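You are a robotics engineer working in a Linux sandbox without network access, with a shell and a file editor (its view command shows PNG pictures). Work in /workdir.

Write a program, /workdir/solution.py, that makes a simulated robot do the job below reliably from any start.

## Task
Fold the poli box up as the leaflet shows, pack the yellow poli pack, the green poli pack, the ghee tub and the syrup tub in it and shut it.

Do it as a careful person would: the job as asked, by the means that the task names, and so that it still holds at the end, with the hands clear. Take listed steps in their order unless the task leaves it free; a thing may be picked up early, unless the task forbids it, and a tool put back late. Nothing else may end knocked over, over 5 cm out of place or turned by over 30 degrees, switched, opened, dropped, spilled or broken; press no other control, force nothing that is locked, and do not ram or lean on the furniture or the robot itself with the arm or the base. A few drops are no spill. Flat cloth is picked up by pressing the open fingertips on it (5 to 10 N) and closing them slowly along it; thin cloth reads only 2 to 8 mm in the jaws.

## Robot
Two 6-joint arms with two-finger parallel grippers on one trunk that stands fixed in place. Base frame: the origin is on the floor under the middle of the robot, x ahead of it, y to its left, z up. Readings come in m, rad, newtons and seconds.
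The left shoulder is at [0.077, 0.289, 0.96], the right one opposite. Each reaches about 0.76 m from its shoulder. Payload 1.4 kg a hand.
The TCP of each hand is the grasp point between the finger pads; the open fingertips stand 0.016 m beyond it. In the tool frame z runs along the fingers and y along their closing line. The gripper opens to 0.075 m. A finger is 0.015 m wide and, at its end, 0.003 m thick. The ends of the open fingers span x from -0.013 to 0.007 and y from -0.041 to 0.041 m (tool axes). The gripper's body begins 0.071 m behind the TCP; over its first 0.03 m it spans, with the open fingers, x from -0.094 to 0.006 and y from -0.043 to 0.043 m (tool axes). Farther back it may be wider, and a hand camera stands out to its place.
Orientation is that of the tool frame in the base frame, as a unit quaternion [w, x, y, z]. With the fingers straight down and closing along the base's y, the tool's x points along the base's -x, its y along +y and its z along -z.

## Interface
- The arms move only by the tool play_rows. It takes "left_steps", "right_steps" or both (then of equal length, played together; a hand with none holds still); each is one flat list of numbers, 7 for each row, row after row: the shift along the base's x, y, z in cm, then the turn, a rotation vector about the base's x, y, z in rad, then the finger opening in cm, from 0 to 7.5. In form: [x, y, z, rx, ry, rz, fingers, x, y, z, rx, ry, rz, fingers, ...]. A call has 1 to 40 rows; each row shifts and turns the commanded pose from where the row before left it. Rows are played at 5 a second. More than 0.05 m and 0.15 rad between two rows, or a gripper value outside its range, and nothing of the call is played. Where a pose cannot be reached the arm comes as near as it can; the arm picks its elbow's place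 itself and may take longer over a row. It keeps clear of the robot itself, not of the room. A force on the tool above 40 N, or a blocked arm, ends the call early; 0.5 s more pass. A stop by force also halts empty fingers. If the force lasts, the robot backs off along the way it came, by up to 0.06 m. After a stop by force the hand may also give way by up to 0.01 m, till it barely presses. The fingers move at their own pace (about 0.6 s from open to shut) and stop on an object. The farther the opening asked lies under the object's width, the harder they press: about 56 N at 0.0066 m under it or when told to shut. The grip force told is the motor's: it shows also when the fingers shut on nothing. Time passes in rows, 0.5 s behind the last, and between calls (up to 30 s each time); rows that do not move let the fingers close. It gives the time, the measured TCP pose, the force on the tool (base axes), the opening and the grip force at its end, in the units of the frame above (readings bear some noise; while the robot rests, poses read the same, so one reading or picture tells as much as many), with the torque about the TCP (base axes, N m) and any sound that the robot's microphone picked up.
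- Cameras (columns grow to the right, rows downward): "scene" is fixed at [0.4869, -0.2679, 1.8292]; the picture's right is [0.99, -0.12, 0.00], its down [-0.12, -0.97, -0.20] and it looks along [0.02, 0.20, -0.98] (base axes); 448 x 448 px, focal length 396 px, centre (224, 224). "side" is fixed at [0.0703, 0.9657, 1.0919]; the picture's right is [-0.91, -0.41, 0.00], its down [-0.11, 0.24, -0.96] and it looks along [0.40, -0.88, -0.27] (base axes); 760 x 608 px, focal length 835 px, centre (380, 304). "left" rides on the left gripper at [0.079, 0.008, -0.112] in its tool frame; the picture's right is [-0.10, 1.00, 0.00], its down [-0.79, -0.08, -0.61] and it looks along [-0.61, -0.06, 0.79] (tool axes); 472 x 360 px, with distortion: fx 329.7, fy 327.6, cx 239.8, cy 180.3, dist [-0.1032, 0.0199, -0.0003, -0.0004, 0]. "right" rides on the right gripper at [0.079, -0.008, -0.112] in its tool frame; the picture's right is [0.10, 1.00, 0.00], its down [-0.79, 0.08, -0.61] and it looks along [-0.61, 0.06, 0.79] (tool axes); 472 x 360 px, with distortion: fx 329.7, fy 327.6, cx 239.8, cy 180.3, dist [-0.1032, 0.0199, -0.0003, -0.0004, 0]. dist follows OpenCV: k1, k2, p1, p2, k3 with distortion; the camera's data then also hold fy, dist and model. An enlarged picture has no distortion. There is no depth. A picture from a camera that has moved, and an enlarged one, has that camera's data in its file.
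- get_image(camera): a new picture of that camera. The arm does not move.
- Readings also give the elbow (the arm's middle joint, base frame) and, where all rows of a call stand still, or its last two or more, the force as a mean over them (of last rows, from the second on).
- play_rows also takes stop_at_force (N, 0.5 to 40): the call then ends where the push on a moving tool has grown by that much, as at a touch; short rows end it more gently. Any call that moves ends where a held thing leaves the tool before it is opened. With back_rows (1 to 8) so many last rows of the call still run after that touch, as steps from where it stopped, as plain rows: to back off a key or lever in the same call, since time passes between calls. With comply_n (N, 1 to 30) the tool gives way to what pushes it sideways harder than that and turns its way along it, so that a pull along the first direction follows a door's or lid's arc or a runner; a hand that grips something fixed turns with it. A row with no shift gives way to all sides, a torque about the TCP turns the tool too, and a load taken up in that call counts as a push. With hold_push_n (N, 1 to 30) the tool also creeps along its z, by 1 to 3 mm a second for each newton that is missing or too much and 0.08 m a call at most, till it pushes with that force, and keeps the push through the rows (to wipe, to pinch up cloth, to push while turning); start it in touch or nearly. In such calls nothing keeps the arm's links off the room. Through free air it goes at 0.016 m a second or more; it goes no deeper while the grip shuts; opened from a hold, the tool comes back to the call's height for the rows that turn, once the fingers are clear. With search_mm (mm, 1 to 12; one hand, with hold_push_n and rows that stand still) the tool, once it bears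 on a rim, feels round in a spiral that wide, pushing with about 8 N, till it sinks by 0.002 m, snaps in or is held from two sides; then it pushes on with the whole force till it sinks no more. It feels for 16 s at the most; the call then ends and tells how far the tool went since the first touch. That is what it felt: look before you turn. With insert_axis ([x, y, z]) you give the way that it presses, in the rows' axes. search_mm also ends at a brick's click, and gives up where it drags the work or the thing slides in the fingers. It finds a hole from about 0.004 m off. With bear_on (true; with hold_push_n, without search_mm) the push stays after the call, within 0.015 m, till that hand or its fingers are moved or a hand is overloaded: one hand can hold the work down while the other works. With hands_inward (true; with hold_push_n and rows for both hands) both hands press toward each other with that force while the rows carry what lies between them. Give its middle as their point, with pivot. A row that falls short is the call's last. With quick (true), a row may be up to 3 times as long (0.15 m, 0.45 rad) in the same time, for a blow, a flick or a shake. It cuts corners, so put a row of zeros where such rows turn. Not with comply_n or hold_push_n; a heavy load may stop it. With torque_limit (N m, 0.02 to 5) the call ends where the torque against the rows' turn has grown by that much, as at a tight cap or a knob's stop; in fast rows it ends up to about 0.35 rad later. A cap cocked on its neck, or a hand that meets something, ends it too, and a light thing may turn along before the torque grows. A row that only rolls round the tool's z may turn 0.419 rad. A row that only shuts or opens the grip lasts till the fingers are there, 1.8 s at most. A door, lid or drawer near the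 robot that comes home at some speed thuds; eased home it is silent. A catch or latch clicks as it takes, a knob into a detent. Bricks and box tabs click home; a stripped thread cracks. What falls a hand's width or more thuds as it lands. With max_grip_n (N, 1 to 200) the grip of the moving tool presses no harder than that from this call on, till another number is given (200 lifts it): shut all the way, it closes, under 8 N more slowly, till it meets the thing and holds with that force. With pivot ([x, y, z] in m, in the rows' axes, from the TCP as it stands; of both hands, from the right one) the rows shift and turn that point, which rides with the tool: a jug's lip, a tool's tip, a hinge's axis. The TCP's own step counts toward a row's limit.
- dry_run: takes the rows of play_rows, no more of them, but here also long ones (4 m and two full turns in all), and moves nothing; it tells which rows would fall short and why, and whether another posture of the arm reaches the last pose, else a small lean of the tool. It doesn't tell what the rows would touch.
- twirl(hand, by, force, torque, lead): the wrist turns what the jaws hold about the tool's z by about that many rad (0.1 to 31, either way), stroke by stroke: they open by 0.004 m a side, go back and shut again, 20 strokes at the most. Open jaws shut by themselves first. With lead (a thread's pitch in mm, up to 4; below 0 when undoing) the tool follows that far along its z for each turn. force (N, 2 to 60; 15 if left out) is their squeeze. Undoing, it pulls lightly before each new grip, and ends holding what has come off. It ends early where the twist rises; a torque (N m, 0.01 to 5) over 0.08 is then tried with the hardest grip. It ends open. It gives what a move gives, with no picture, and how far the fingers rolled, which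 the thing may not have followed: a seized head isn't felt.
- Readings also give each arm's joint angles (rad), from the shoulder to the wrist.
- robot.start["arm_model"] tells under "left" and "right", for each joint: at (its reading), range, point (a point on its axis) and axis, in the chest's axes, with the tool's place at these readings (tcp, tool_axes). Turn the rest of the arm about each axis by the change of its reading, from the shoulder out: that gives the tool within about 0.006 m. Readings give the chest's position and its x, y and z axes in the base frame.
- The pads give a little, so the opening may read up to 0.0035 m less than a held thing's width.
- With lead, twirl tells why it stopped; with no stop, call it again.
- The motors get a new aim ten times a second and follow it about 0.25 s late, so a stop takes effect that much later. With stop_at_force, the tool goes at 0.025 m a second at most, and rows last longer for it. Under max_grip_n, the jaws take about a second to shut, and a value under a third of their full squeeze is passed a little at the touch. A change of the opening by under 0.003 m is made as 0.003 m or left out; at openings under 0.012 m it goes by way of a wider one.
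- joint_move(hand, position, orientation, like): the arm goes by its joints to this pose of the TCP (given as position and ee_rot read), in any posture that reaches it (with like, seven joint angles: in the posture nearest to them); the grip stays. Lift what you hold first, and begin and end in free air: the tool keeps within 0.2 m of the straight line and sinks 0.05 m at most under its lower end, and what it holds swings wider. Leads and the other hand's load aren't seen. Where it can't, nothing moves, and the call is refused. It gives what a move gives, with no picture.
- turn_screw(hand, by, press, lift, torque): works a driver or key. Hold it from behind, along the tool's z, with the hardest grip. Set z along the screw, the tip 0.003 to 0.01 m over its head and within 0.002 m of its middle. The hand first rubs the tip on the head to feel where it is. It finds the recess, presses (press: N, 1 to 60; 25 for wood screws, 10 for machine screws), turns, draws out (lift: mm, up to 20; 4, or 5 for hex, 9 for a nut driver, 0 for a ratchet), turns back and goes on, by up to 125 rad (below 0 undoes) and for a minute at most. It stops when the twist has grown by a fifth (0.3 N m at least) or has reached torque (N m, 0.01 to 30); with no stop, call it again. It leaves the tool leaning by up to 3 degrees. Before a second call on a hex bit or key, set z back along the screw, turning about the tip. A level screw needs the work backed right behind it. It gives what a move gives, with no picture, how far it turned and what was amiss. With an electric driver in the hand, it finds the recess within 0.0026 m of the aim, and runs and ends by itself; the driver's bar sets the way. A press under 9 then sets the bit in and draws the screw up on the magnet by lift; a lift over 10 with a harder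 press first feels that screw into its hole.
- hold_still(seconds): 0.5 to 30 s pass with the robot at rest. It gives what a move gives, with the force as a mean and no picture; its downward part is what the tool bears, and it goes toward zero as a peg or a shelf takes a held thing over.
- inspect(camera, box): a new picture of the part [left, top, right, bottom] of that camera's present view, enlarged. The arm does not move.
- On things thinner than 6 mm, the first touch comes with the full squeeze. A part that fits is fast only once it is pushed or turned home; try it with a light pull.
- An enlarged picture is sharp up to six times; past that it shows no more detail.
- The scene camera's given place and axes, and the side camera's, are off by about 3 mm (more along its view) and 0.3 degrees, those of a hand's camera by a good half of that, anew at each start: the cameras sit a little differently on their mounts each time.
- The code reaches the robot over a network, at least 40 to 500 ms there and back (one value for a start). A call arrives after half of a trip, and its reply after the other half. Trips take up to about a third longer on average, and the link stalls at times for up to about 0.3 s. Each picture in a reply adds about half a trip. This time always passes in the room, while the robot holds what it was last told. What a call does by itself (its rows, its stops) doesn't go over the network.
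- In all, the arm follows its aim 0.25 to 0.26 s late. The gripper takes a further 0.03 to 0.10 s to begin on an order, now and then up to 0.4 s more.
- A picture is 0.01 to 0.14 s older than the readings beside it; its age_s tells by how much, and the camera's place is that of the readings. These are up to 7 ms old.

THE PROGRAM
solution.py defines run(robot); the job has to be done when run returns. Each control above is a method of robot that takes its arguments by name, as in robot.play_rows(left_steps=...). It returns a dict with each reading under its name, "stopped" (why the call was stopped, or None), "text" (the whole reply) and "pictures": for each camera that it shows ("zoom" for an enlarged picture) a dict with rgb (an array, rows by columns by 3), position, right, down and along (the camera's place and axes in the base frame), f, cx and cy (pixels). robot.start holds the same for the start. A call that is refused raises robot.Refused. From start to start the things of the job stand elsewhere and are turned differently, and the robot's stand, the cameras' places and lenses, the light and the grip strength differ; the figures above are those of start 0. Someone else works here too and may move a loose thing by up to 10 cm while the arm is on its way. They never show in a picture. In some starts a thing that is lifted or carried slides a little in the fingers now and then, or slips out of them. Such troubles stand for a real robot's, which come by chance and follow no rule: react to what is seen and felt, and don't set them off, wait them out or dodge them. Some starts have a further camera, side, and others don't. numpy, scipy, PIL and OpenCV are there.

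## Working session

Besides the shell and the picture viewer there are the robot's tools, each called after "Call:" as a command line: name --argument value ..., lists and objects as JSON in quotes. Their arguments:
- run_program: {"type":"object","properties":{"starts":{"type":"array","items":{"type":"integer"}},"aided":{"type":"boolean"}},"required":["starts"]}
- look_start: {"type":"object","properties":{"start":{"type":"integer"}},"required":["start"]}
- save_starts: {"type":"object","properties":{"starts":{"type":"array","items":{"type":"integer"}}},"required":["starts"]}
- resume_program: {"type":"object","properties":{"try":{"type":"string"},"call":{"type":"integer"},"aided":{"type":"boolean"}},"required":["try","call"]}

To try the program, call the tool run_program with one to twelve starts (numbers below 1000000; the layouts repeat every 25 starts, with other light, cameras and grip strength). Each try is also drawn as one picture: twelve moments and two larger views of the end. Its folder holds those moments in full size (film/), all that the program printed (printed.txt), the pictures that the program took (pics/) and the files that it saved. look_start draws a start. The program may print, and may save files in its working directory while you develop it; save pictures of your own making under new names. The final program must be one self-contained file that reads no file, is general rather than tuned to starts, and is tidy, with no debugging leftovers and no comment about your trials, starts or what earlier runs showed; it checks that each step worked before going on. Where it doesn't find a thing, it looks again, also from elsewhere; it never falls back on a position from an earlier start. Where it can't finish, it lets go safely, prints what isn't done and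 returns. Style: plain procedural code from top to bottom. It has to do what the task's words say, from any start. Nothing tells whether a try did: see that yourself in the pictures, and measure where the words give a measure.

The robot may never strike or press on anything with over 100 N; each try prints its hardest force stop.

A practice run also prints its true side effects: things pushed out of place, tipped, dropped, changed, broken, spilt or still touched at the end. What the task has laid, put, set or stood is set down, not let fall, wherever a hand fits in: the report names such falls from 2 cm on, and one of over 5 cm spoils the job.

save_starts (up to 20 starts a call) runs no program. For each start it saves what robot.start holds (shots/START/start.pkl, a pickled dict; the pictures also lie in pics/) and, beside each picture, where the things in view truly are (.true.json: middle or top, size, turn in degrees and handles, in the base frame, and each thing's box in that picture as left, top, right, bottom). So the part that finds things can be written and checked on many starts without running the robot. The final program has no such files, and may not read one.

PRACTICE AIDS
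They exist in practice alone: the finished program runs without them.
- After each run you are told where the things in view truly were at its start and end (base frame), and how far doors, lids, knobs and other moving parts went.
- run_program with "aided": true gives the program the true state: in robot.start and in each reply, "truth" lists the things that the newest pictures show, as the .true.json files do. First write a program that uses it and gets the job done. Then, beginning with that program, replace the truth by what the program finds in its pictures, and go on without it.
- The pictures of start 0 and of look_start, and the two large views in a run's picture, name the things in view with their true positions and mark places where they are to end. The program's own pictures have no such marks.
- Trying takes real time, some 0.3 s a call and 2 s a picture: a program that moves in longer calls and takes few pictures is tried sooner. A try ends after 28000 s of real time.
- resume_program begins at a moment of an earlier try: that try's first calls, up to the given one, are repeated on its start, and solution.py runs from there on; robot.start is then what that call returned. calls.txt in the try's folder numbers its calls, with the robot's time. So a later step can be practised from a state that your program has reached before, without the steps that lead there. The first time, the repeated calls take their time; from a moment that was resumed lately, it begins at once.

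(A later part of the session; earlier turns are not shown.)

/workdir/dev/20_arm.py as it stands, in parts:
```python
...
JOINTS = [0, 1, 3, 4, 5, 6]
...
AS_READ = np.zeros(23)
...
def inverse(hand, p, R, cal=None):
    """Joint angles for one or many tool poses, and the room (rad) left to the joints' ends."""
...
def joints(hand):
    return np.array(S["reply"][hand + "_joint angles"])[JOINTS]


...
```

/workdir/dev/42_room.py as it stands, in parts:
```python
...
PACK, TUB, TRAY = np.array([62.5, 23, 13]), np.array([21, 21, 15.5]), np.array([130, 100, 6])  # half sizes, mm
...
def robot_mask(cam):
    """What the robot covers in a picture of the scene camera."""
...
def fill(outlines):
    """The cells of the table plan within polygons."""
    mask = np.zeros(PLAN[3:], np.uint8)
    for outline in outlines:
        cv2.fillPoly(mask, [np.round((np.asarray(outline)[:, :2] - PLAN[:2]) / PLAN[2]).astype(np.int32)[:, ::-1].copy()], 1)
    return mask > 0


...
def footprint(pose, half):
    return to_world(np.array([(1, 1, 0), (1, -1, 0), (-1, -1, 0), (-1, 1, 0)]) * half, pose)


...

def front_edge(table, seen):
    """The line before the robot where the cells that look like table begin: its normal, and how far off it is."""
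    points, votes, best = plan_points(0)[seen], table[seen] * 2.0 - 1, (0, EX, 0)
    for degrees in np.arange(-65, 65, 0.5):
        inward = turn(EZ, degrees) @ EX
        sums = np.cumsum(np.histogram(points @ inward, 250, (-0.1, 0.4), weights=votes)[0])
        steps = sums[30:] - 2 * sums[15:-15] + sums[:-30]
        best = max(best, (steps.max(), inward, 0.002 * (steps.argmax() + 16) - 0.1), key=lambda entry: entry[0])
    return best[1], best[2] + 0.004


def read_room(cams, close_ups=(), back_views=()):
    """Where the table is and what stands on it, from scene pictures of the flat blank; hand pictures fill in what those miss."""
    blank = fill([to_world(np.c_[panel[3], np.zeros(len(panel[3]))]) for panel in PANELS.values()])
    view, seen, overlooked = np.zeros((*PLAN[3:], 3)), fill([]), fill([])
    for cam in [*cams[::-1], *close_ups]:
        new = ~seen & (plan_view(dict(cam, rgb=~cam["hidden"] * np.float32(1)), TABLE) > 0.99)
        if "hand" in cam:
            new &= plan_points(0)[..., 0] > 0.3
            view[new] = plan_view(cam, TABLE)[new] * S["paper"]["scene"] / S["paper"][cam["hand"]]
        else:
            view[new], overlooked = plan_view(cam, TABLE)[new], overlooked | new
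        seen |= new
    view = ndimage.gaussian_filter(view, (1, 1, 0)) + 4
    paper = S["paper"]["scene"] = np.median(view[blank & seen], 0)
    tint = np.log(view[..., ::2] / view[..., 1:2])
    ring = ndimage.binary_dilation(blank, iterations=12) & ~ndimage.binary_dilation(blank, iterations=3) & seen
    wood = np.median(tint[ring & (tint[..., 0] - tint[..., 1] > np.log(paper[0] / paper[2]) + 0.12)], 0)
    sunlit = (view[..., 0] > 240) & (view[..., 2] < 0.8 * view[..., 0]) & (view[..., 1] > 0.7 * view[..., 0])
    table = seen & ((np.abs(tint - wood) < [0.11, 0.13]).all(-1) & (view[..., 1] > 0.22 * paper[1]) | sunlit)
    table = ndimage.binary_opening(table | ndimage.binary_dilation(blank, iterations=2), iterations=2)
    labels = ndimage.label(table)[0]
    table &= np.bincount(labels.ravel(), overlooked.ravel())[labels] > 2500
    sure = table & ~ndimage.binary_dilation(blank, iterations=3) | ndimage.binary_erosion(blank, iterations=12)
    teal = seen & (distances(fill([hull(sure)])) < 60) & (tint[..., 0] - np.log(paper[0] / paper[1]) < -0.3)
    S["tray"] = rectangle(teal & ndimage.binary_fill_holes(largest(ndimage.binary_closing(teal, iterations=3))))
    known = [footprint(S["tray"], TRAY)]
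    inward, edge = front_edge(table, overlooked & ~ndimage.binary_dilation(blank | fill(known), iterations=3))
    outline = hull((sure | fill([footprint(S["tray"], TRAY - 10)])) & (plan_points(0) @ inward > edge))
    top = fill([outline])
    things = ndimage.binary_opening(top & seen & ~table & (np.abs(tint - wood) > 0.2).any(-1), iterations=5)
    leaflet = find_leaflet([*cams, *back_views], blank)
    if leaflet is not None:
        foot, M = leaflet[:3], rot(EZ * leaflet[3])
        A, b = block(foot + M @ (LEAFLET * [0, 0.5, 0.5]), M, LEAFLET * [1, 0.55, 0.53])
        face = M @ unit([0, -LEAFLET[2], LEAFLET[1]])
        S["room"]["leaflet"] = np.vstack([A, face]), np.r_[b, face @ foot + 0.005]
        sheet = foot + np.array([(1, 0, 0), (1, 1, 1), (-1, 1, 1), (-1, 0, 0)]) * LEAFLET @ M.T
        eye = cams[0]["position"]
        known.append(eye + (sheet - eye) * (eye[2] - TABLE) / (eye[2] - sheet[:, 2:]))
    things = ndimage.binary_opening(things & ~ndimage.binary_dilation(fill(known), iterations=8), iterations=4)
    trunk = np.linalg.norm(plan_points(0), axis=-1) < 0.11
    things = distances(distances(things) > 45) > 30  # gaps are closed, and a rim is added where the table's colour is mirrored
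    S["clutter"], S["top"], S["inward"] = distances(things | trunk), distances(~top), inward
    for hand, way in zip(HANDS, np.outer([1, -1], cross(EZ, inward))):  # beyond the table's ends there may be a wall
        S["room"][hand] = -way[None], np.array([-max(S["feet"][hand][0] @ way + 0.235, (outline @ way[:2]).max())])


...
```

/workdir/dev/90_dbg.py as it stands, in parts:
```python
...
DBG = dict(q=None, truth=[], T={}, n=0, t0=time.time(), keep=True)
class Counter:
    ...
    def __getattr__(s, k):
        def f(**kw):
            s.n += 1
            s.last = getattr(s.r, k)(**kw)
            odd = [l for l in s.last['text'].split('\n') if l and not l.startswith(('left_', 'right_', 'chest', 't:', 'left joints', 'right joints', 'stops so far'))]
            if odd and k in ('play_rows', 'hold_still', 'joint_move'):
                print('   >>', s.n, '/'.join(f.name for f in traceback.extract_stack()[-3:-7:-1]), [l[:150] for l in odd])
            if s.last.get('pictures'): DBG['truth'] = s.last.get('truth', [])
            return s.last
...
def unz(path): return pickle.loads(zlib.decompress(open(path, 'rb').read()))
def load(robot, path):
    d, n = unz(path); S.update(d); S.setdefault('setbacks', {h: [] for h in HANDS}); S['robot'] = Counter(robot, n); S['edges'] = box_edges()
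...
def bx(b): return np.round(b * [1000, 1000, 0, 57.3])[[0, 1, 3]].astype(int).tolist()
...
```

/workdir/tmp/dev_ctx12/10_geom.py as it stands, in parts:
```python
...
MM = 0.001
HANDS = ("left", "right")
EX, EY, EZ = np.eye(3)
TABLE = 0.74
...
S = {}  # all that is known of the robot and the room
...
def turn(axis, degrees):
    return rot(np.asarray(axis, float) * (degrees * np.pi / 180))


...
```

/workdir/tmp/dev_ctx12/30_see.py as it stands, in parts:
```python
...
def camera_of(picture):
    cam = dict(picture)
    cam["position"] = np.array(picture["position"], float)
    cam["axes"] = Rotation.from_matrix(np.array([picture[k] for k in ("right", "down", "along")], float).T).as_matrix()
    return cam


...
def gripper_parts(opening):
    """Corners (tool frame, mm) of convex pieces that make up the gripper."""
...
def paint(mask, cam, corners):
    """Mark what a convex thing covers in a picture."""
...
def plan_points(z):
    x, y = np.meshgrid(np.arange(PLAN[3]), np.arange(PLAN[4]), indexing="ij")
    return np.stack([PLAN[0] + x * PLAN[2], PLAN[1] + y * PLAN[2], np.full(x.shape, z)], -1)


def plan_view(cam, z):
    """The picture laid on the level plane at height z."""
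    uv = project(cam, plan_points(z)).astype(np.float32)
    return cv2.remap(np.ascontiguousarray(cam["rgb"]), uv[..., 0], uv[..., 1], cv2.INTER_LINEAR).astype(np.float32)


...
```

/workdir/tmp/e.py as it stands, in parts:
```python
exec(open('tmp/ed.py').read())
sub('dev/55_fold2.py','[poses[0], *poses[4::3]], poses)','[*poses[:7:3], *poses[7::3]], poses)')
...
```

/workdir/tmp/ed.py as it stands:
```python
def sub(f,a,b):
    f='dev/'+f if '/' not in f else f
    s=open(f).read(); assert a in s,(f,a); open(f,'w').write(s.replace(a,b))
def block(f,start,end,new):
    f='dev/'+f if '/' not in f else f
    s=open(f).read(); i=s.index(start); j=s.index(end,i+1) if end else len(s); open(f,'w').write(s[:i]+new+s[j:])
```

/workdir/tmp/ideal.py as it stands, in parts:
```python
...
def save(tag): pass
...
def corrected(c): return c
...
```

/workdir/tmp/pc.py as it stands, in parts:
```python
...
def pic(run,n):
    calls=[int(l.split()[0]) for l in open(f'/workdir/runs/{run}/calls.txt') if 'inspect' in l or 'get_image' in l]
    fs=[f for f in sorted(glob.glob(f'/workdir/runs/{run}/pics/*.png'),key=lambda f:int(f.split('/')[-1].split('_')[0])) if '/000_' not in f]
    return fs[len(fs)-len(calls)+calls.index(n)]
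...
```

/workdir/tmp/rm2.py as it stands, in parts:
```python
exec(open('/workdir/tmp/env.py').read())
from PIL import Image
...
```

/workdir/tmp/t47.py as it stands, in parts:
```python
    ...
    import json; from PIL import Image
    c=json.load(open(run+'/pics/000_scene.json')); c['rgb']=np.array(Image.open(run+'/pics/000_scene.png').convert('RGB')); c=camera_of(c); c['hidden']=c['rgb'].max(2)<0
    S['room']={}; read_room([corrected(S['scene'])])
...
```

View /workdir/tmp/a.png

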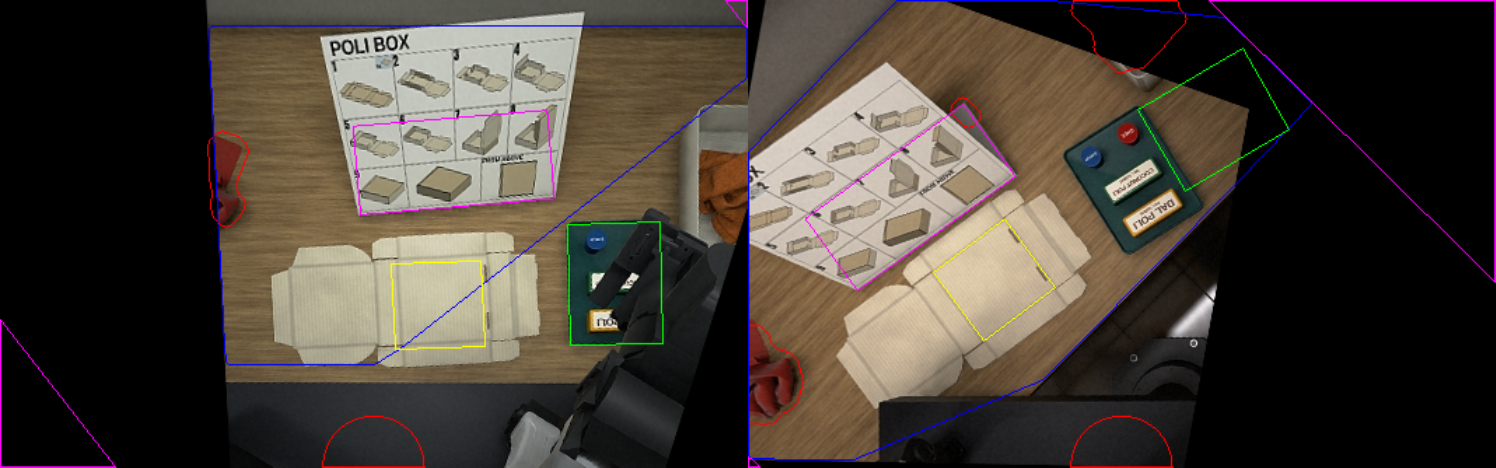

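```bash
cd /workdir; cat dev/40_cal.py | sed -n 1,150p | grep -n "def " ; grep -n "def camera_of" -A22 dev/*.py | head -40; grep -n "def corrected" -A12 dev/*.py; grep -n "def hand_picture" -A14 dev/*.py; grep -n "def scene_picture" -A14 dev/*.py; grep -n "def viewpoints" -A22 dev/*.py; grep -n "get_image\|inspect" runs/107_start128/calls.txt | sed -n '14,32p' | cut -c1-100; ls runs/107_start128/pics | head -50 | tr '\n' ' '
```

```text
4:def edge_normals(cam, points, normals):
14:def fit_blank(cam, reach, doubt):
58:def in_box_frame(cam, box):
63:def sight_blank(cam, reach):
78:def solve_calibration():
85:    def miss(x, cam, seen, scale):
106:def viewpoints(hand, thing, distances, count, scatter):
130:def calibrate(overview):
dev/30_see.py:4:def camera_of(picture):
dev/30_see.py-5-    cam = dict(picture)
dev/30_see.py-6-    cam["position"] = np.array(picture["position"], float)
dev/30_see.py-7-    cam["axes"] = Rotation.from_matrix(np.array([picture[k] for k in ("right", "down", "along")], float).T).as_matrix()
dev/30_see.py-8-    return cam
dev/30_see.py-9-
dev/30_see.py-10-
dev/30_see.py-11-def moved(cam, M, t):
dev/30_see.py-12-    return dict(cam, position=M @ cam["position"] + t, axes=M @ cam["axes"])
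dev/30_see.py-13-
dev/30_see.py-14-
dev/30_see.py-15-def nudged(cam, v):
dev/30_see.py-16-    """The camera shifted and turned by v, in its own axes."""
dev/30_see.py-17-    return dict(cam, position=cam["position"] + cam["axes"] @ v[:3], axes=cam["axes"] @ rot(v[3:]))
dev/30_see.py-18-
dev/30_see.py-19-
dev/30_see.py-20-def project(cam, points):
dev/30_see.py-21-    """Pixel indices of points; those far outside the view land outside the picture."""
dev/30_see.py-22-    d = (points - cam["position"]) @ cam["axes"]
dev/30_see.py-23-    depth = np.maximum(d[..., 2], 0.005)
dev/30_see.py-24-    x, y = d[..., 0] / depth, d[..., 1] / depth
dev/30_see.py-25-    if cam.get("dist") is not None:
dev/30_see.py-26-        r2 = np.minimum(x * x + y * y, 1.6)
dev/30_see.py:68:def corrected(cam, cal=None):
dev/30_see.py-69-    """A camera put where it truly is."""
dev/30_see.py-70-    if "hand" in cam:
dev/30_see.py-71-        cal = S["cal"][cam["hand"]] if cal is None else cal
dev/30_see.py-72-        p0, R0 = cam["tool"]
dev/30_see.py-73-        p1, R1 = forward(cam["hand"], cam["q"] + joint_errors(cam["hand"], cam["q"], cal=cal), cal)[:2]
dev/30_see.py-74-        return nudged(moved(cam, R1 @ R0.T, p1 - R1 @ R0.T @ p0), cal[12:18])
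dev/30_see.py-75-    return nudged(cam, S["cal"]["scene"] if cal is None else cal)
dev/30_see.py-76-
dev/30_see.py-77-
dev/30_see.py-78-def scene_picture(points=None):
dev/30_see.py-79-    """A picture of the scene camera, enlarged to the given points."""
dev/30_see.py-80-    if points is None:
dev/30_see.py:57:def hand_picture(hand):
dev/30_see.py-58-    """A picture of a hand's camera, placed by the readings, with its own fingers masked."""
dev/30_see.py-59-    cam = camera_of(S["robot"].get_image(camera=hand)["pictures"][hand])
dev/30_see.py-60-    p, R = read_pose(hand)
dev/30_see.py-61-    mask = np.zeros(cam["rgb"].shape[:2], np.uint8)
dev/30_see.py-62-    for part in gripper_parts(gap(hand)):
dev/30_see.py-63-        paint(mask, cam, p + part * MM @ R.T)
dev/30_see.py-64-    cam.update(hand=hand, q=joints(hand), tool=(p, R), hidden=cv2.dilate(mask, np.ones((15, 15))) > 0)
dev/30_see.py-65-    return cam
dev/30_see.py-66-
dev/30_see.py-67-
dev/30_see.py-68-def corrected(cam, cal=None):
dev/30_see.py-69-    """A camera put where it truly is."""
dev/30_see.py-70-    if "hand" in cam:
dev/30_see.py-71-        cal = S["cal"][cam["hand"]] if cal is None else cal
dev/30_see.py:78:def scene_picture(points=None):
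dev/30_see.py-79-    """A picture of the scene camera, enlarged to the given points."""
dev/30_see.py-80-    if points is None:
dev/30_see.py-81-        cam = camera_of(S["robot"].get_image(camera="scene")["pictures"]["scene"])
dev/30_see.py-82-    else:
dev/30_see.py-83-        uv = project(S["scene"], points)
dev/30_see.py-84-        size = S["scene"]["rgb"].shape[0]
dev/30_see.py-85-        half = int(np.clip((uv.max(0) - uv.min(0)).max() / 2 + 6, size / 12, size / 2))
dev/30_see.py-86-        u, v = np.clip((uv.max(0) + uv.min(0)) / 2, half, size - half).astype(int).tolist()
dev/30_see.py-87-        reply = S["robot"].inspect(camera="scene", box=[u - half, v - half, u + half, v + half])
dev/30_see.py-88-        cam = camera_of(reply["pictures"]["zoom"])
dev/30_see.py-89-    return dict(cam, hidden=robot_mask(cam))
dev/30_see.py-90-
dev/30_see.py-91-
dev/30_see.py-92-def slopes(cam, blur=0.8):
dev/40_cal.py:106:def viewpoints(hand, thing, distances, count, scatter):
dev/40_cal.py-107-    """Poses, differing in all joints, from which a hand's camera looks at a thing."""
dev/40_cal.py-108-    rng, poses = np.random.default_rng(0), []
dev/40_cal.py-109-    solids = [tray_solid(), *panels()]
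dev/40_cal.py-110-    for _ in range(1500):
dev/40_cal.py-111-        target = to_world(rng.uniform([-90, -130, 0], [90, 60, 0]) * scatter, thing)
dev/40_cal.py-112-        R = (turn(EZ, heading(hand, target)) @ turn(EY, rng.uniform(-50, 15)) @ turn(EX, rng.uniform(-35, 35))
dev/40_cal.py-113-             @ turn(EZ, rng.uniform(-90, 90)) @ DOWN)
dev/40_cal.py-114-        look = R @ unit([-0.4, 0, 0.9])
dev/40_cal.py-115-        eye = target - look * rng.uniform(*distances)
dev/40_cal.py-116-        pose = eye - R @ CAMERA * MM, R, 75.0, NO_LOAD
dev/40_cal.py-117-        if look[2] > -0.7 or eye[0] < 0.23 or pose[0][0] < 0.25 or pose[0][2] < TABLE + 0.085:
dev/40_cal.py-118-            continue
dev/40_cal.py-119-        q, room = inverse(hand, *pose[:2])
dev/40_cal.py-120-        if room > 0.05 and abs(q[5]) < 1.7 and abs(q[3]) < 1.4 and q[2] > 0.45 and rank([(0, hand, [pose], None)], solids, least=20):
dev/40_cal.py-121-            poses.append((q, pose))
dev/40_cal.py-122-        if len(poses) == 50:
dev/40_cal.py-123-            break
dev/40_cal.py-124-    chosen = poses[:1]
dev/40_cal.py-125-    while len(chosen) < min(count, len(poses)):
dev/40_cal.py-126-        chosen.append(max(poses, key=lambda a: min(np.linalg.norm((a[0] - b[0]) * [2, 2, 1, 2, 2, 1]) for b in chosen)))
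dev/40_cal.py-127-    return [pose for _, pose in sorted(chosen, key=lambda a: a[0][5])]
dev/40_cal.py-128-
30:30 92.5 s get_image
32:32 97.8 s get_image
34:34 103.6 s get_image
36:36 112.8 s inspect
38:38 122.3 s get_image
40:40 128.0 s get_image
42:42 134.8 s get_image
45:45 148.0 s get_image
47:47 154.9 s get_image
49:49 162.1 s get_image
51:51 170.6 s inspect
52:52 170.8 s inspect
54:54 179.7 s inspect
60:60 198.4 s inspect
62:62 207.5 s inspect
71:71 228.8 s inspect
72:72 229.0 s inspect
73:73 231.9 s inspect
75:75 239.9 s inspect
000_left.json 000_left.png 000_right.json 000_right.png 000_scene.json 000_scene.png 000_side.json 000_side.png 005_scene.json 005_scene.png 006_zoom.json 006_zoom.png 010_left.json 010_left.png 013_left.json 013_left.png 016_left.json 016_left.png 019_left.json 019_left.png 022_left.json 022_left.png 025_left.json 025_left.png 028_left.json 028_left.png 033_right.json 033_right.png 036_right.json 036_right.png 039_right.json 039_right.png 042_right.json 042_right.png 045_right.json 045_right.png 048_right.json 048_right.png 051_right.json 051_right.png 054_zoom.json 054_zoom.png 057_right.json 057_right.png 059_right.json 059_right.png 062_right.json 062_right.png 066_left.json 066_left.png 
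```

```bash
cd /workdir; python3 tmp/pc.py 3 107_start128 38 40 42 45 47 49; cat tmp/pc.py | head -20
```

```text
import sys,glob; sys.path.insert(0,'/workdir/tmp'); from mont import mont
def pic(run,n):
    calls=[int(l.split()[0]) for l in open(f'/workdir/runs/{run}/calls.txt') if 'inspect' in l or 'get_image' in l]
    fs=[f for f in sorted(glob.glob(f'/workdir/runs/{run}/pics/*.png'),key=lambda f:int(f.split('/')[-1].split('_')[0])) if '/000_' not in f]
    return fs[len(fs)-len(calls)+calls.index(n)]
if __name__=='__main__':
    fs=[];run=None
    for a in sys.argv[2:]:
        if a.endswith('.png'): fs.append(a)
        elif '_' in a: run=a
        else: fs.append(pic(run,int(a)))
    mont(fs,int(sys.argv[1]))
```

View /workdir/tmp/a.png

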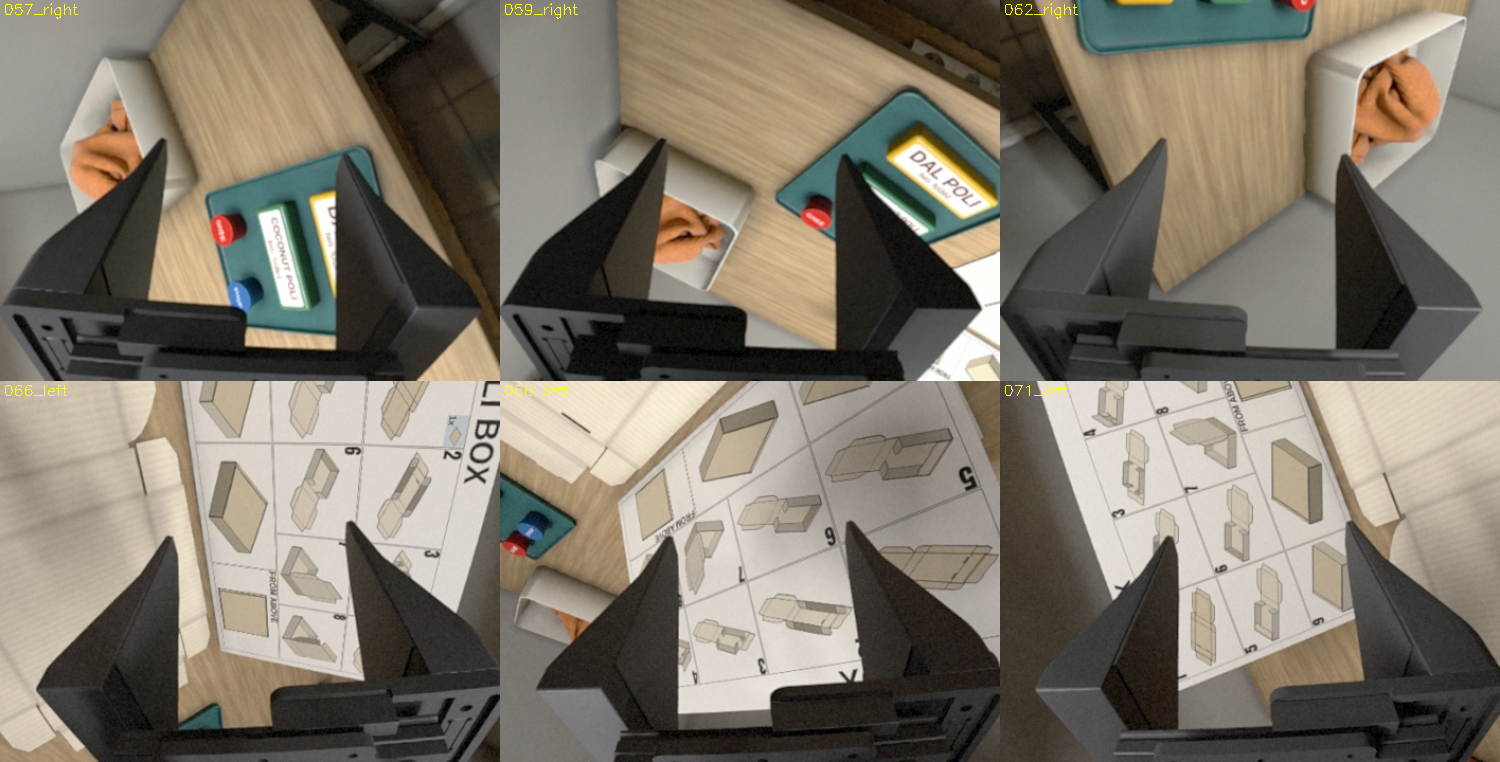

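```bash
cd /workdir; cat > tmp/room.py <<'E'
exec(open('/workdir/tmp/env.py').read())
from PIL import Image
import json
from pc import pic
def rd(f):
    j=json.load(open(f[:-4]+'.json')); j['rgb']=np.array(Image.open(f).convert('RGB')); return camera_of(j)
def as_hand(f):
    hand=f[:-4].split('_')[-1]; c=rd(f); ref=next(s[0] if isinstance(s,(tuple,list)) else s for s in S['sights'] if (s[0] if isinstance(s,(tuple,list)) else s).get('hand')==hand)
    p0,R0=ref['tool']; R=c['axes']@ref['axes'].T@R0; p=c['position']-R@R0.T@(ref['position']-p0)
    mask=np.zeros(c['rgb'].shape[:2],np.uint8)
    for part in gripper_parts(75): paint(mask,c,p+part*MM@R.T)
    c.update(hand=hand,q=inverse(hand,p,R,AS_READ)[0],tool=(p,R),hidden=cv2.dilate(mask,np.ones((15,15)))>0); return c
def inputs(run):
    R=f'/workdir/runs/{run}/'; f=f'/workdir/tmp/roomin/{run}.pkz'
    d,n=unz(sorted(glob.glob(R+'state_*'),key=lambda f:int(f.split('_')[-1][:-4]))[0]); S.update(d)
    first=rd(R+'pics/000_scene.png'); keep=S['reply']; S['reply']=dict(keep)
    for h in HANDS:
        q=np.zeros(7); q[JOINTS]=as_hand(R+f'pics/000_{h}.png')['q']; S['reply'][h+'_joint angles']=q
    first['hidden']=robot_mask(first); S['reply']=keep
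    L=[l.split() for l in open(R+'calls.txt')]; L=[(int(l[0]),l[-1] if len(l)==4 else l[3]) for l in L if l[0].isdigit()]
    ins=[k for k,w in L if 'inspect' in w]; gi=[k for k,w in L if 'get_image' in w]
    k0=next(k for k in ins if k>30); k1=next(k for k in ins if k>k0+3); six=[corrected(as_hand(pic(run,k))) for k in gi if k0<k<k1][:6]
    return [corrected(first),corrected(S['scene'])],six[:3],six[3:]
def show(extra=()):
    v=np.clip(DBG['view'] if 'view' in DBG else plan_view(corrected(S['scene']),TABLE),0,255).astype(np.uint8).copy()
    P=plan_points(TABLE+0.01).copy(); P[...,2]=TABLE+0.01
    ms=[(S['clutter']==0,(255,0,0)),(S['top']>0,(0,0,255)),(fill([footprint(S['tray'],TRAY)]),(0,255,0))]+[((P@A.T-b).max(-1)<0,(255,0,255)) for A,b in S['room'].values()]
    for m,c in ms: cv2.drawContours(v,cv2.findContours(np.uint8(m),cv2.RETR_LIST,cv2.CHAIN_APPROX_NONE)[0],-1,c,1)
    return v[::-1,::-1]
if __name__=='__main__':
    src=open('dev/42_room.py').read().replace('    tint = np.log','    DBG["view"]=view\n    tint = np.log'); exec(src)
    ims=[]
    for run in sys.argv[2:]:
        a=inputs(run); S['room']={}; read_room(*a); print(run,'edge %.1f'%np.degrees(np.arctan2(*S['inward'][::-1][-2:] if len(S['inward'])==3 else S['inward'][::-1])),bx(S['tray']))
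        im=show().copy(); cv2.putText(im,run[-3:],(5,20),0,.7,(255,255,0),2); ims.append(im)
    c=int(sys.argv[1]); ims+=[0*ims[0]]*(-len(ims)%c)
    im=np.vstack([np.hstack(ims[i:i+c]) for i in range(0,len(ims),c)]); Image.fromarray(im).save('tmp/a.png')
E
python3 - <<'E'
exec(open('tmp/ed.py').read())
block('dev/42_room.py','def front_edge','def read_room','''def front_edge(table, seen):
    """The line before the robot where the cells that look like table begin: its normal, and how far off it is."""
    points, table, best = plan_points(0)[seen], table[seen], (-np.inf, EX, 0)
    for degrees in np.arange(-65, 65, 0.5):
        inward = turn(EZ, degrees) @ EX
        on, off = (np.cumsum(np.histogram((points[part] @ inward).clip(-0.1), 250, (-0.1, 0.4))[0]) for part in (table, ~table))
        steps = (on - off)[30:] - 2 * (on - off)[15:-15] + (on - off)[:-30] - on[:-30]
        best = max(best, (steps.max(), inward, 0.002 * (steps.argmax() + 16) - 0.1), key=lambda entry: entry[0])
    return best[1], best[2] + 0.004


''')
sub('dev/42_room.py','''    things = ndimage.binary_opening(top & seen & ~table & (np.abs(tint - wood) > 0.2).any(-1), iterations=5)
''','''    things, faint = (ndimage.binary_opening(top & seen & ~table & (np.abs(tint - wood) > limit).any(-1), iterations=4) for limit in (0.2, 0.11))
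''')
sub('dev/42_room.py','''    things = ndimage.binary_opening(things & ~ndimage.binary_dilation(fill(known), iterations=8), iterations=4)
''','''    unknown = ~ndimage.binary_dilation(fill(known), iterations=8)
    things = ndimage.binary_propagation(ndimage.binary_opening(things & unknown, iterations=5), mask=faint & unknown)
''')
E
grep -n "^PLAN" dev/*.py; OMP_NUM_THREADS=1 python3 tmp/room.py 3 107_start{124,125,126,127,128,129,130,131,132,133,134,135} 2>&1 | tail -14
```

```text
dev/30_see.py:99:PLAN = (0.0, -0.8, 0.003, 334, 534)  # the table plan: x and y of its corner, m a cell, cells along x and y
107_start124 edge 45.0 [524, -52, 41]
107_start125 edge 45.5 [612, -146, 35]
107_start126 edge 0.0 [411, -174, 8]
107_start127 edge 45.0 [503, -44, 56]
107_start128 edge 45.5 [614, -26, 32]
107_start129 edge 0.0 [358, -111, 92]
107_start130 edge 45.5 [627, 24, 42]
107_start131 edge 45.0 [655, -49, 52]
107_start132 edge 0.0 [399, -518, 2]
107_start133 edge 0.0 [527, -449, 87]
107_start134 edge 46.0 [680, -75, 52]
107_start135 edge 0.0 [392, -117, 97]
```

View /workdir/tmp/a.png

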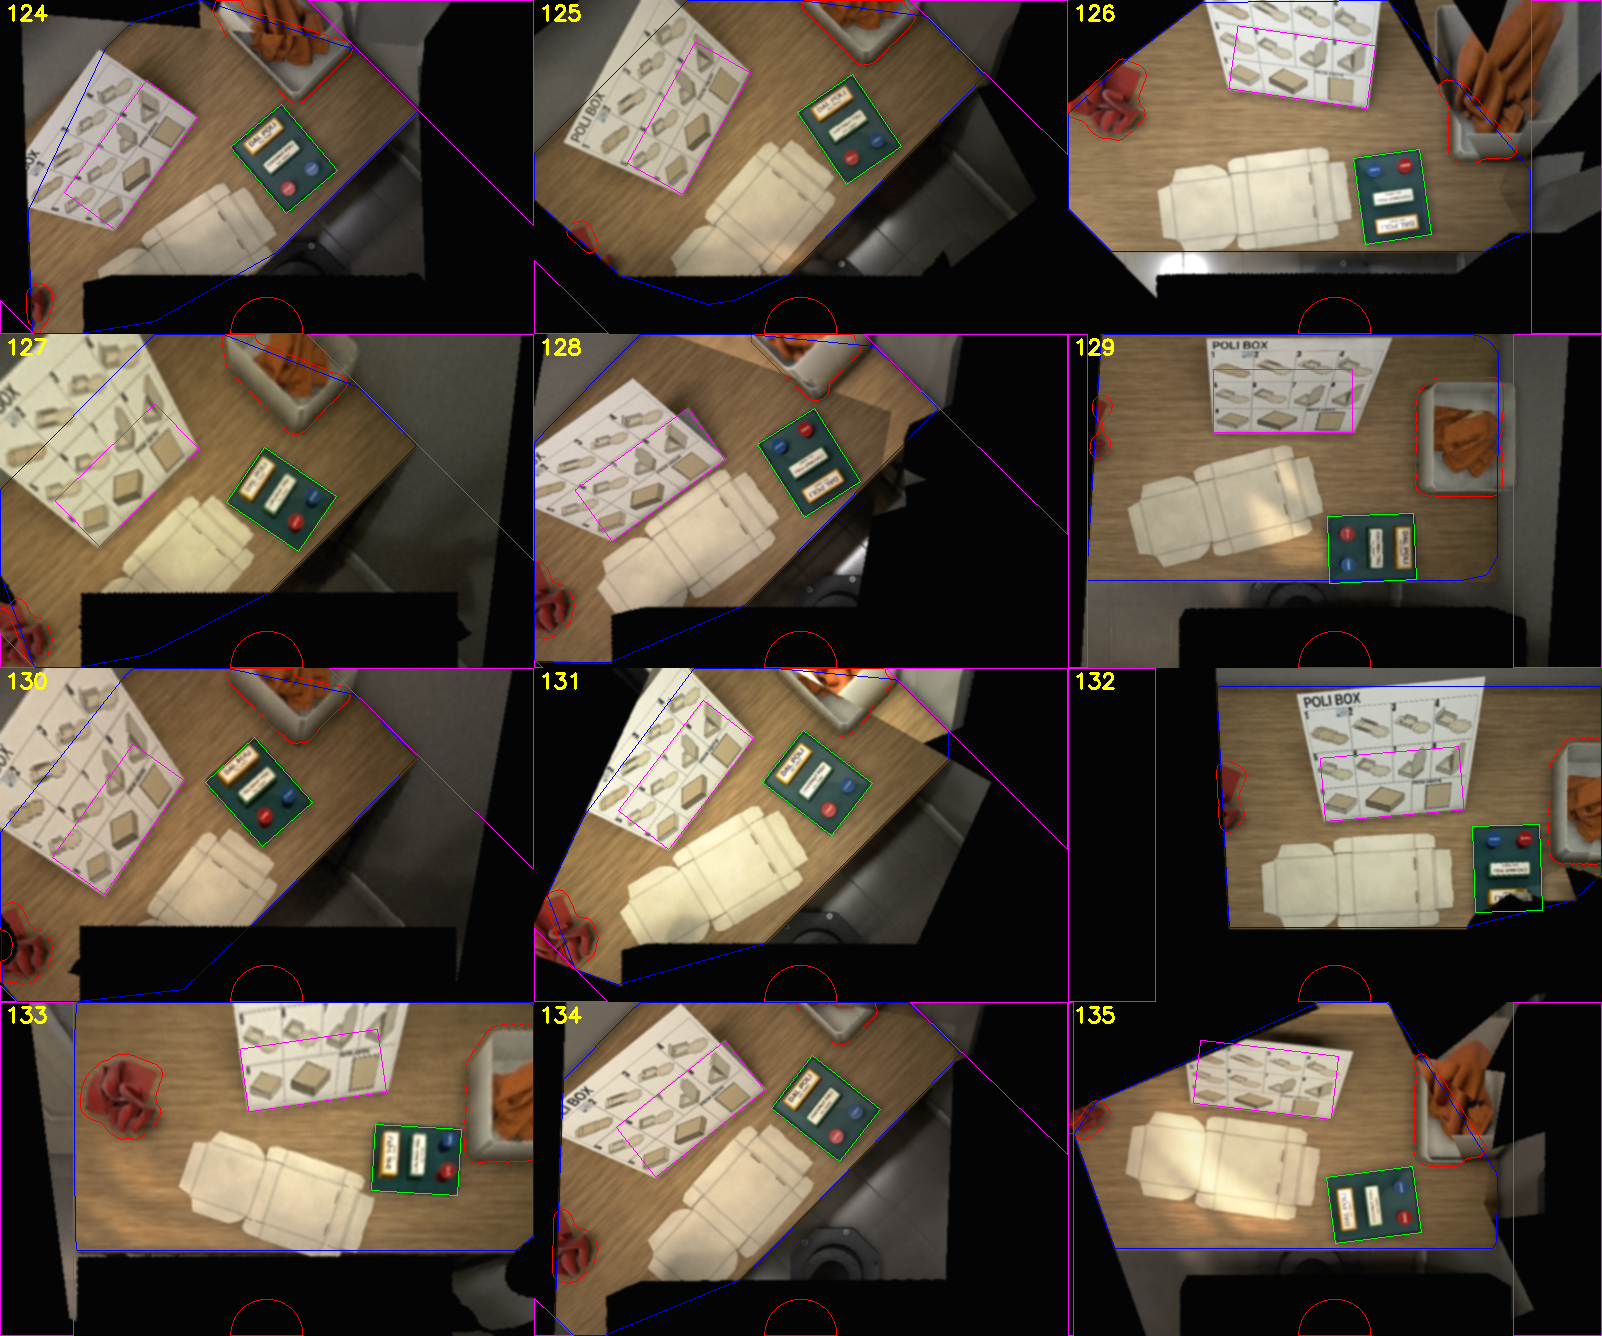

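```bash
cd /workdir; W=200 tmp/L runs/107_start126/log.txt | grep -v 'hardest press' | awk '/== lock the front/{f=1} f' | head -40; echo; W=200 tmp/L runs/107_start133/log.txt | grep -v 'hardest press' | awk '/== lock the front/{f=1} f' | head -50
```

```text
== lock the front wall
pinch_and_turn FW=20
 slide box [371, 9, 32] -> [471, 29, 32]
 see box #257 q0.97 d[-1, 0, 0] err[-4, -1, 0] 
 ready [469, 28, 32] merit 69 r c0 [-92, 10, 23] t24 r105 None cpu 7
 see box #268 q0.96 d[2, -1, 0] err[-4, 0, 0] FW=24
roll_wall FW=90 WT=90 IW=90
 ready [471, 28, 32] merit 59 r c7 [6, -161, 64] t26 r-10 l c4 [0, 35, 7] t35 r0
 >> 275 work/roll_wall ['stopped in row 13 (left hand): the force on the tool passed its limit at 40 N
setback: stopped in row 13 (left hand): the force on the tool passed its limit at 40 N
 >> 276 move/let_go ['stopped in row 1 (right hand): the held thing left the tool; the commanded pose is now the measured one']
 see tray #286 q0.17 NO d[0, 0, 0]
 see tray #287 WIDE q0.17 NO d[0, 0, 0]
 see tray #290 left WIDE q0.72 d[-2, -3, 1]
 see tray #291 q0.17 NO d[0, 0, 0]
 see box #292 q0.00 NO d[0, 0, 0] err[205, 369, 60] tilt39 RS=79(90) RFE=78(88) FW=24(66) WT=0(55) IW=0(65) BW=0(-26)
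 see box #293 WIDE q0.05 NO d[0, 0, 0] err[205, 369, 60] tilt39 RS=79(90) RFE=78(88) FW=24(66) WT=0(55) IW=0(65) BW=0(-26)
 see box #296 left WIDE q0.09 NO d[0, 0, 0] err[205, 371, 60] tilt40 RS=79(90) RFE=78(88) FW=24(64) WT=0(55) IW=0(65) BW=0(-25)
 see box #299 left WIDE q0.27 NO d[0, 0, 0] err[204, 373, 60] tilt42 RS=79(90) RFE=78(88) FW=24(61) WT=0(56) IW=0(65) BW=0(-25)
 >> 300 travel/views/look_at/attempt ['heard: thud']
 see box #304 right WIDE q0.07 NO d[0, 0, 0] err[198, 465, 64] tilt17 RS=79(86) FW=24 WT=0 IW=0 BW=0(-23)
 see box #307 right WIDE q0.35 NO d[0, 0, 0] err[198, 465, 64] tilt17 FW=24 WT=0 IW=0 BW=0(-23)
 see box #308 WIDE q0.15 NO d[0, 0, 0] err[198, 465, 64] tilt17 FW=24 WT=0 IW=0
Stopped, as the box is not to be seen - not done: lock the front wall, fold the lid, pack the goods, shut the box
 slide box [471, 28, 32] -> [471, 108, 62]
setback: the box has been moved
 see tray #315 q0.31 NO d[0, 0, 0]
 see tray #316 WIDE q0.30 NO d[0, 0, 0]
 see tray #319 left WIDE q0.11 NO d[0, 0, 0]
 see tray #322 left WIDE q0.00 NO d[0, 0, 0]
 see tray #325 right WIDE q0.35 NO d[0, 0, 0]
 see tray #328 right WIDE q0.14 NO d[0, 0, 0]
 see tray #329 WIDE q0.29 NO d[0, 0, 0]
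Not tidied up: the tray is not to be seen
END 329 real 1364 LS=86 RS=79 LFE=89 RFE=78 LBE=92 RBE=90 FW=24

== lock the front wall
pinch_and_turn FW=20
 ready [384, -79, 8] merit 68 r c2 [92, -25, 23] t12 r108 None
 >> 202 travel/pinch_and_turn/attempt/_ ['head pan, tilt: [-0.401, 1.014]']
 >> 204 travel/pinch_and_turn/attempt/_ ['head pan, tilt: [-0.401, 1.014]']
 >> 205 move/pinch_and_turn ['head pan, tilt: [-0.401, 1.014]']
 >> 206 pinch_and_turn/attempt/_/g ['head pan, tilt: [-0.401, 1.014]']
 >> 207 move/pinch_and_turn ['head pan, tilt: [-0.401, 1.014]']
 >> 208 move/pinch_and_turn ['head pan, tilt: [-0.401, 1.014]']
 >> 209 pinch_and_turn/attempt/_/g ['head pan, tilt: [-0.401, 1.014]']
 >> 210 move/pinch_and_turn ['head pan, tilt: [-0.401, 1.014]']
 >> 211 travel/park/attempt/_ ['head pan, tilt: [-0.401, 1.014]']
 see box #212 q0.95 d[2, -1, 0] err[3, -3, 0] FW=24
roll_wall FW=90 WT=90 IW=90
 ready [386, -80, 8] merit 57 r c1 [20, -159, 62] t14 r-4 l c3 [0, 35, 6] t21 r40
 >> 213 travel/take_hold/roll_wall/attempt ['head pan, tilt: [-0.401, 1.014]']
 >> 215 travel/take_hold/roll_wall/attempt ['head pan, tilt: [-0.401, 1.014]']
 >> 216 move/take_hold ['head pan, tilt: [-0.401, 1.014]']
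 >> 217 travel/roll_wall/attempt/_ ['head pan, tilt: [-0.401, 1.014]']
 >> 218 work/roll_wall ['head pan, tilt: [-0.401, 1.014]']
 >> 219 work/roll_wall ['head pan, tilt: [-0.401, 1.014]']
 work lag [ 1 2 -1] +2d F [-11 -3 -9]
 >> 220 roll_wall/attempt/_/g ['head pan, tilt: [-0.401, 1.014]']
 >> 221 roll_wall/attempt/_/g ['head pan, tilt: [-0.401, 1.014]']
 >> 222 roll_wall/attempt/_/g ['head pan, tilt: [-0.401, 1.014]']
setback: the front wall has not closed
 >> 223 move/let_go ['head pan, tilt: [-0.401, 1.014]']
 >> 224 move/let_go ['head pan, tilt: [-0.401, 1.014]']
 >> 225 travel/park/let_go/recover ['head pan, tilt: [-0.401, 1.014]']
 >> 226 move/let_go ['head pan, tilt: [-0.401, 1.014]']
 >> 227 let_go/recover/attempt/_ ['head pan, tilt: [-0.401, 1.014]']
 >> 228 move/let_go ['head pan, tilt: [-0.401, 1.014]']
 >> 229 travel/park/let_go/recover ['head pan, tilt: [-0.401, 1.014]']
 see tray #230 q1.00 d[0, 0, 0]
 see box #231 q0.94 d[0, 4, 0] err[2, -3, 0] FW=90 WT=90 IW=90
press_down FW=90 WT=90 IW=90
 ready [385, -76, 8] merit 58 r c0 [0, -92, 52] t0 r96 None
 >> 232 travel/press_down/attempt/_ ['head pan, tilt: [-0.401, 1.014]']
 >> 234 travel/press_down/attempt/_ ['head pan, tilt: [-0.401, 1.014]']
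 >> 235 move/press_down ['head pan, tilt: [-0.401, 1.014]']
 >> 236 travel/park/attempt/_ ['head pan, tilt: [-0.401, 1.014]']
 see box #237 q0.95 d[0, 0, 0] err[3, -2, 0] FW=90 WT=90 IW=90
press_down FW=90 WT=90 IW=90
 ready [386, -75, 8] merit 58 r c0 [0, -92, 52] t0 r96 None
 >> 238 travel/press_down/attempt/_ ['head pan, tilt: [-0.401, 1.014]']
 >> 240 travel/press_down/attempt/_ ['head pan, tilt: [-0.401, 1.014]']
 >> 241 move/press_down ['head pan, tilt: [-0.401, 1.014]']
 >> 242 travel/park/attempt/_ ['head pan, tilt: [-0.401, 1.014]']
 see box #243 q0.96 d[0, 0, 0] err[2, -3, 0] FW=90 WT=90 IW=90
press_down FW=90 WT=90 IW=90
```

```bash
cd /workdir; sed -i "s/'stops so far'))\]/'stops so far', 'head pan'))]/" dev/90_dbg.py; sed -n '272,286p' runs/107_start126/calls.txt | cut -c1-200; grep -h "passed its limit\|blocked" runs/{090,101,107}_start*/log.txt | sed -E 's/^ *>> //' | cut -c1-140 | awk '{print}' | head -40; ls runs/107_start126/film | tr '\n' ' '; grep -n "def recover" -A16 dev/44_track.py
```

```text
272 987.8 s play_rows
273 994.8 s play_rows
274 1003.5 s play_rows
275 1006.8 s play_rows
276 1008.4 s play_rows
277 1009.9 s play_rows
278 1016.7 s play_rows
279 1017.6 s joint_move
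280 1019.1 s play_rows
281 1025.2 s play_rows
282 1026.7 s play_rows
283 1028.7 s play_rows
284 1034.6 s play_rows
285 1035.6 s joint_move
286 1035.8 s inspect
89 work/_/g/lift_side ['stopped in row 37 (left hand): the force on the tool passed its limit at 40 N (the readings are from after the stop)
setback: stopped in row 37 (left hand): the force on the tool passed its limit at 40 N (the readings are from after the stop); the commanded
81 work/_/g/lift_side ['stopped in row 21 (right hand): the force on the tool passed its limit at 40 N (the readings are from after the stop
setback: stopped in row 21 (right hand): the force on the tool passed its limit at 40 N (the readings are from after the stop); the commande
81 work/_/g/lift_side ['stopped in row 32 (right hand): the force on the tool passed its limit at 40 N (the readings are from after the stop
setback: stopped in row 32 (right hand): the force on the tool passed its limit at 40 N (the readings are from after the stop); the commande
72 work/_/g/lift_side ['stopped in row 31 (right hand): the force on the tool passed its limit at 40 N (the readings are from after the stop
setback: stopped in row 31 (right hand): the force on the tool passed its limit at 40 N (the readings are from after the stop); the commande
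118 move/_/g/take_hold ['stopped in row 14 (right hand): the arm was blocked (hand on something outside); the commanded pose is now the meas
setback: stopped in row 14 (right hand): the arm was blocked (hand on something outside); the commanded pose is now the measured one
137 move/_/g/take_hold ['stopped in row 14 (right hand): the arm was blocked (hand on something outside); the commanded pose is now the meas
setback: stopped in row 14 (right hand): the arm was blocked (hand on something outside); the commanded pose is now the measured one
196 move/_/g/take_hold ['stopped in row 14 (right hand): the arm was blocked (hand on something outside); the commanded pose is now the meas
setback: stopped in row 14 (right hand): the arm was blocked (hand on something outside); the commanded pose is now the measured one
207 move/_/g/take_hold ['stopped in row 14 (right hand): the arm was blocked (hand on something outside); the commanded pose is now the meas
setback: stopped in row 14 (right hand): the arm was blocked (hand on something outside); the commanded pose is now the measured one
575 work/_/g/shut_lid ['stopped in row 39 (left hand): the force on the tool passed its limit at 41 N (the readings are from after the stop)
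setback: stopped in row 39 (left hand): the force on the tool passed its limit at 41 N (the readings are from after the stop); the commanded
644 work/_/g/shut_lid ['stopped in row 14 (left hand): the force on the tool passed its limit at 40 N (the readings are from after the stop)
setback: stopped in row 14 (left hand): the force on the tool passed its limit at 40 N (the readings are from after the stop); the commanded
81 work/_/g/lift_side ['stopped in row 33 (left hand): the force on the tool passed its limit at 40 N (the readings are from after the stop)
setback: stopped in row 33 (left hand): the force on the tool passed its limit at 40 N (the readings are from after the stop); the commanded
742 tuck_flap/shut_lid/attempt/_ ['stopped in row 2 (left hand): the force on the tool passed its limit at 40 N (the readings are from after
setback: stopped in row 2 (left hand): the force on the tool passed its limit at 40 N (the readings are from after the stop); the commanded 
96 work/_/g/lift_side ['stopped in row 28 (left hand): the force on the tool passed its limit at 40 N (the readings are from after the stop)
setback: stopped in row 28 (left hand): the force on the tool passed its limit at 40 N (the readings are from after the stop); the commanded
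235 work/_/g/roll_wall ['stopped in row 11 (right hand): the force on the tool passed its limit at 40 N (the readings are from after the sto
setback: stopped in row 11 (right hand): the force on the tool passed its limit at 40 N (the readings are from after the stop); the commande
76 work/_/g/lift_side ['stopped in row 34 (right hand): the force on the tool passed its limit at 40 N (the readings are from after the stop
setback: stopped in row 34 (right hand): the force on the tool passed its limit at 40 N (the readings are from after the stop); the commande
275 work/_/g/roll_wall ['stopped in row 13 (left hand): the force on the tool passed its limit at 40 N (the readings are from after the stop
setback: stopped in row 13 (left hand): the force on the tool passed its limit at 40 N (the readings are from after the stop); the commanded
615 tuck_flap/shut_lid/attempt/_ ['head pan, tilt: [0.286, 1.147]', 'stopped in row 3 (left hand): the force on the tool passed its limit at
setback: stopped in row 3 (left hand): the force on the tool passed its limit at 40 N (the readings are from after the stop); the commanded 
153 work/_/g/lift_side ['stopped in row 15 (left hand): the arm was blocked (hand on something outside); the commanded pose is now the measu
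setback: stopped in row 15 (left hand): the arm was blocked (hand on something outside); the commanded pose is now the measured one
568 tuck_flap/shut_lid/attempt/_ ['stopped in row 3 (right hand): the arm was blocked; the commanded pose is now the measured one']
setback: stopped in row 3 (right hand): the arm was blocked; the commanded pose is now the measured one
68 work/_/g/lift_side ['head pan, tilt: [-0.401, 1.014]', 'stopped in row 29 (right hand): the force on the tool passed its limit at 40 N (t
setback: stopped in row 29 (right hand): the force on the tool passed its limit at 40 N (the readings are from after the stop); the commande
00_0s.png 01_32s.png 02_72s.png 03_110s.png 04_173s.png 05_258s.png 06_426s.png 07_626s.png 08_823s.png 09_974s.png 10_1145s.png 11_1302s.png 295:def recover(reason):
296-    """After a setback, get the hands clear and see whether the tray has moved."""
297-    print("setback:", reason)
298-    let_go()
299-    look_at("tray")
300-
301-
302-def make_sure(name):
303-    """With a hand over it, see that nobody has moved the box or the tray."""
304-    cam = corrected(scene_picture(surroundings(name, 0.02)))
305-    if name == "box":
306-        scores = agreement(edge_image(cam, 1.3), cam, S["angles"], 2.5)
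307-        gone = (scores < 0).sum() > 30 + (scores > 0).sum()
308-    else:
309-        near = locate(name, cam, S[name], 0.008, 2)[1]
310-        gone = near < 0.7 and locate(name, cam, S[name], 0.11, 20)[1] > max(0.4, near + 0.2)
311-    S["alarms"] = (S["alarms"] + 1) * gone
```

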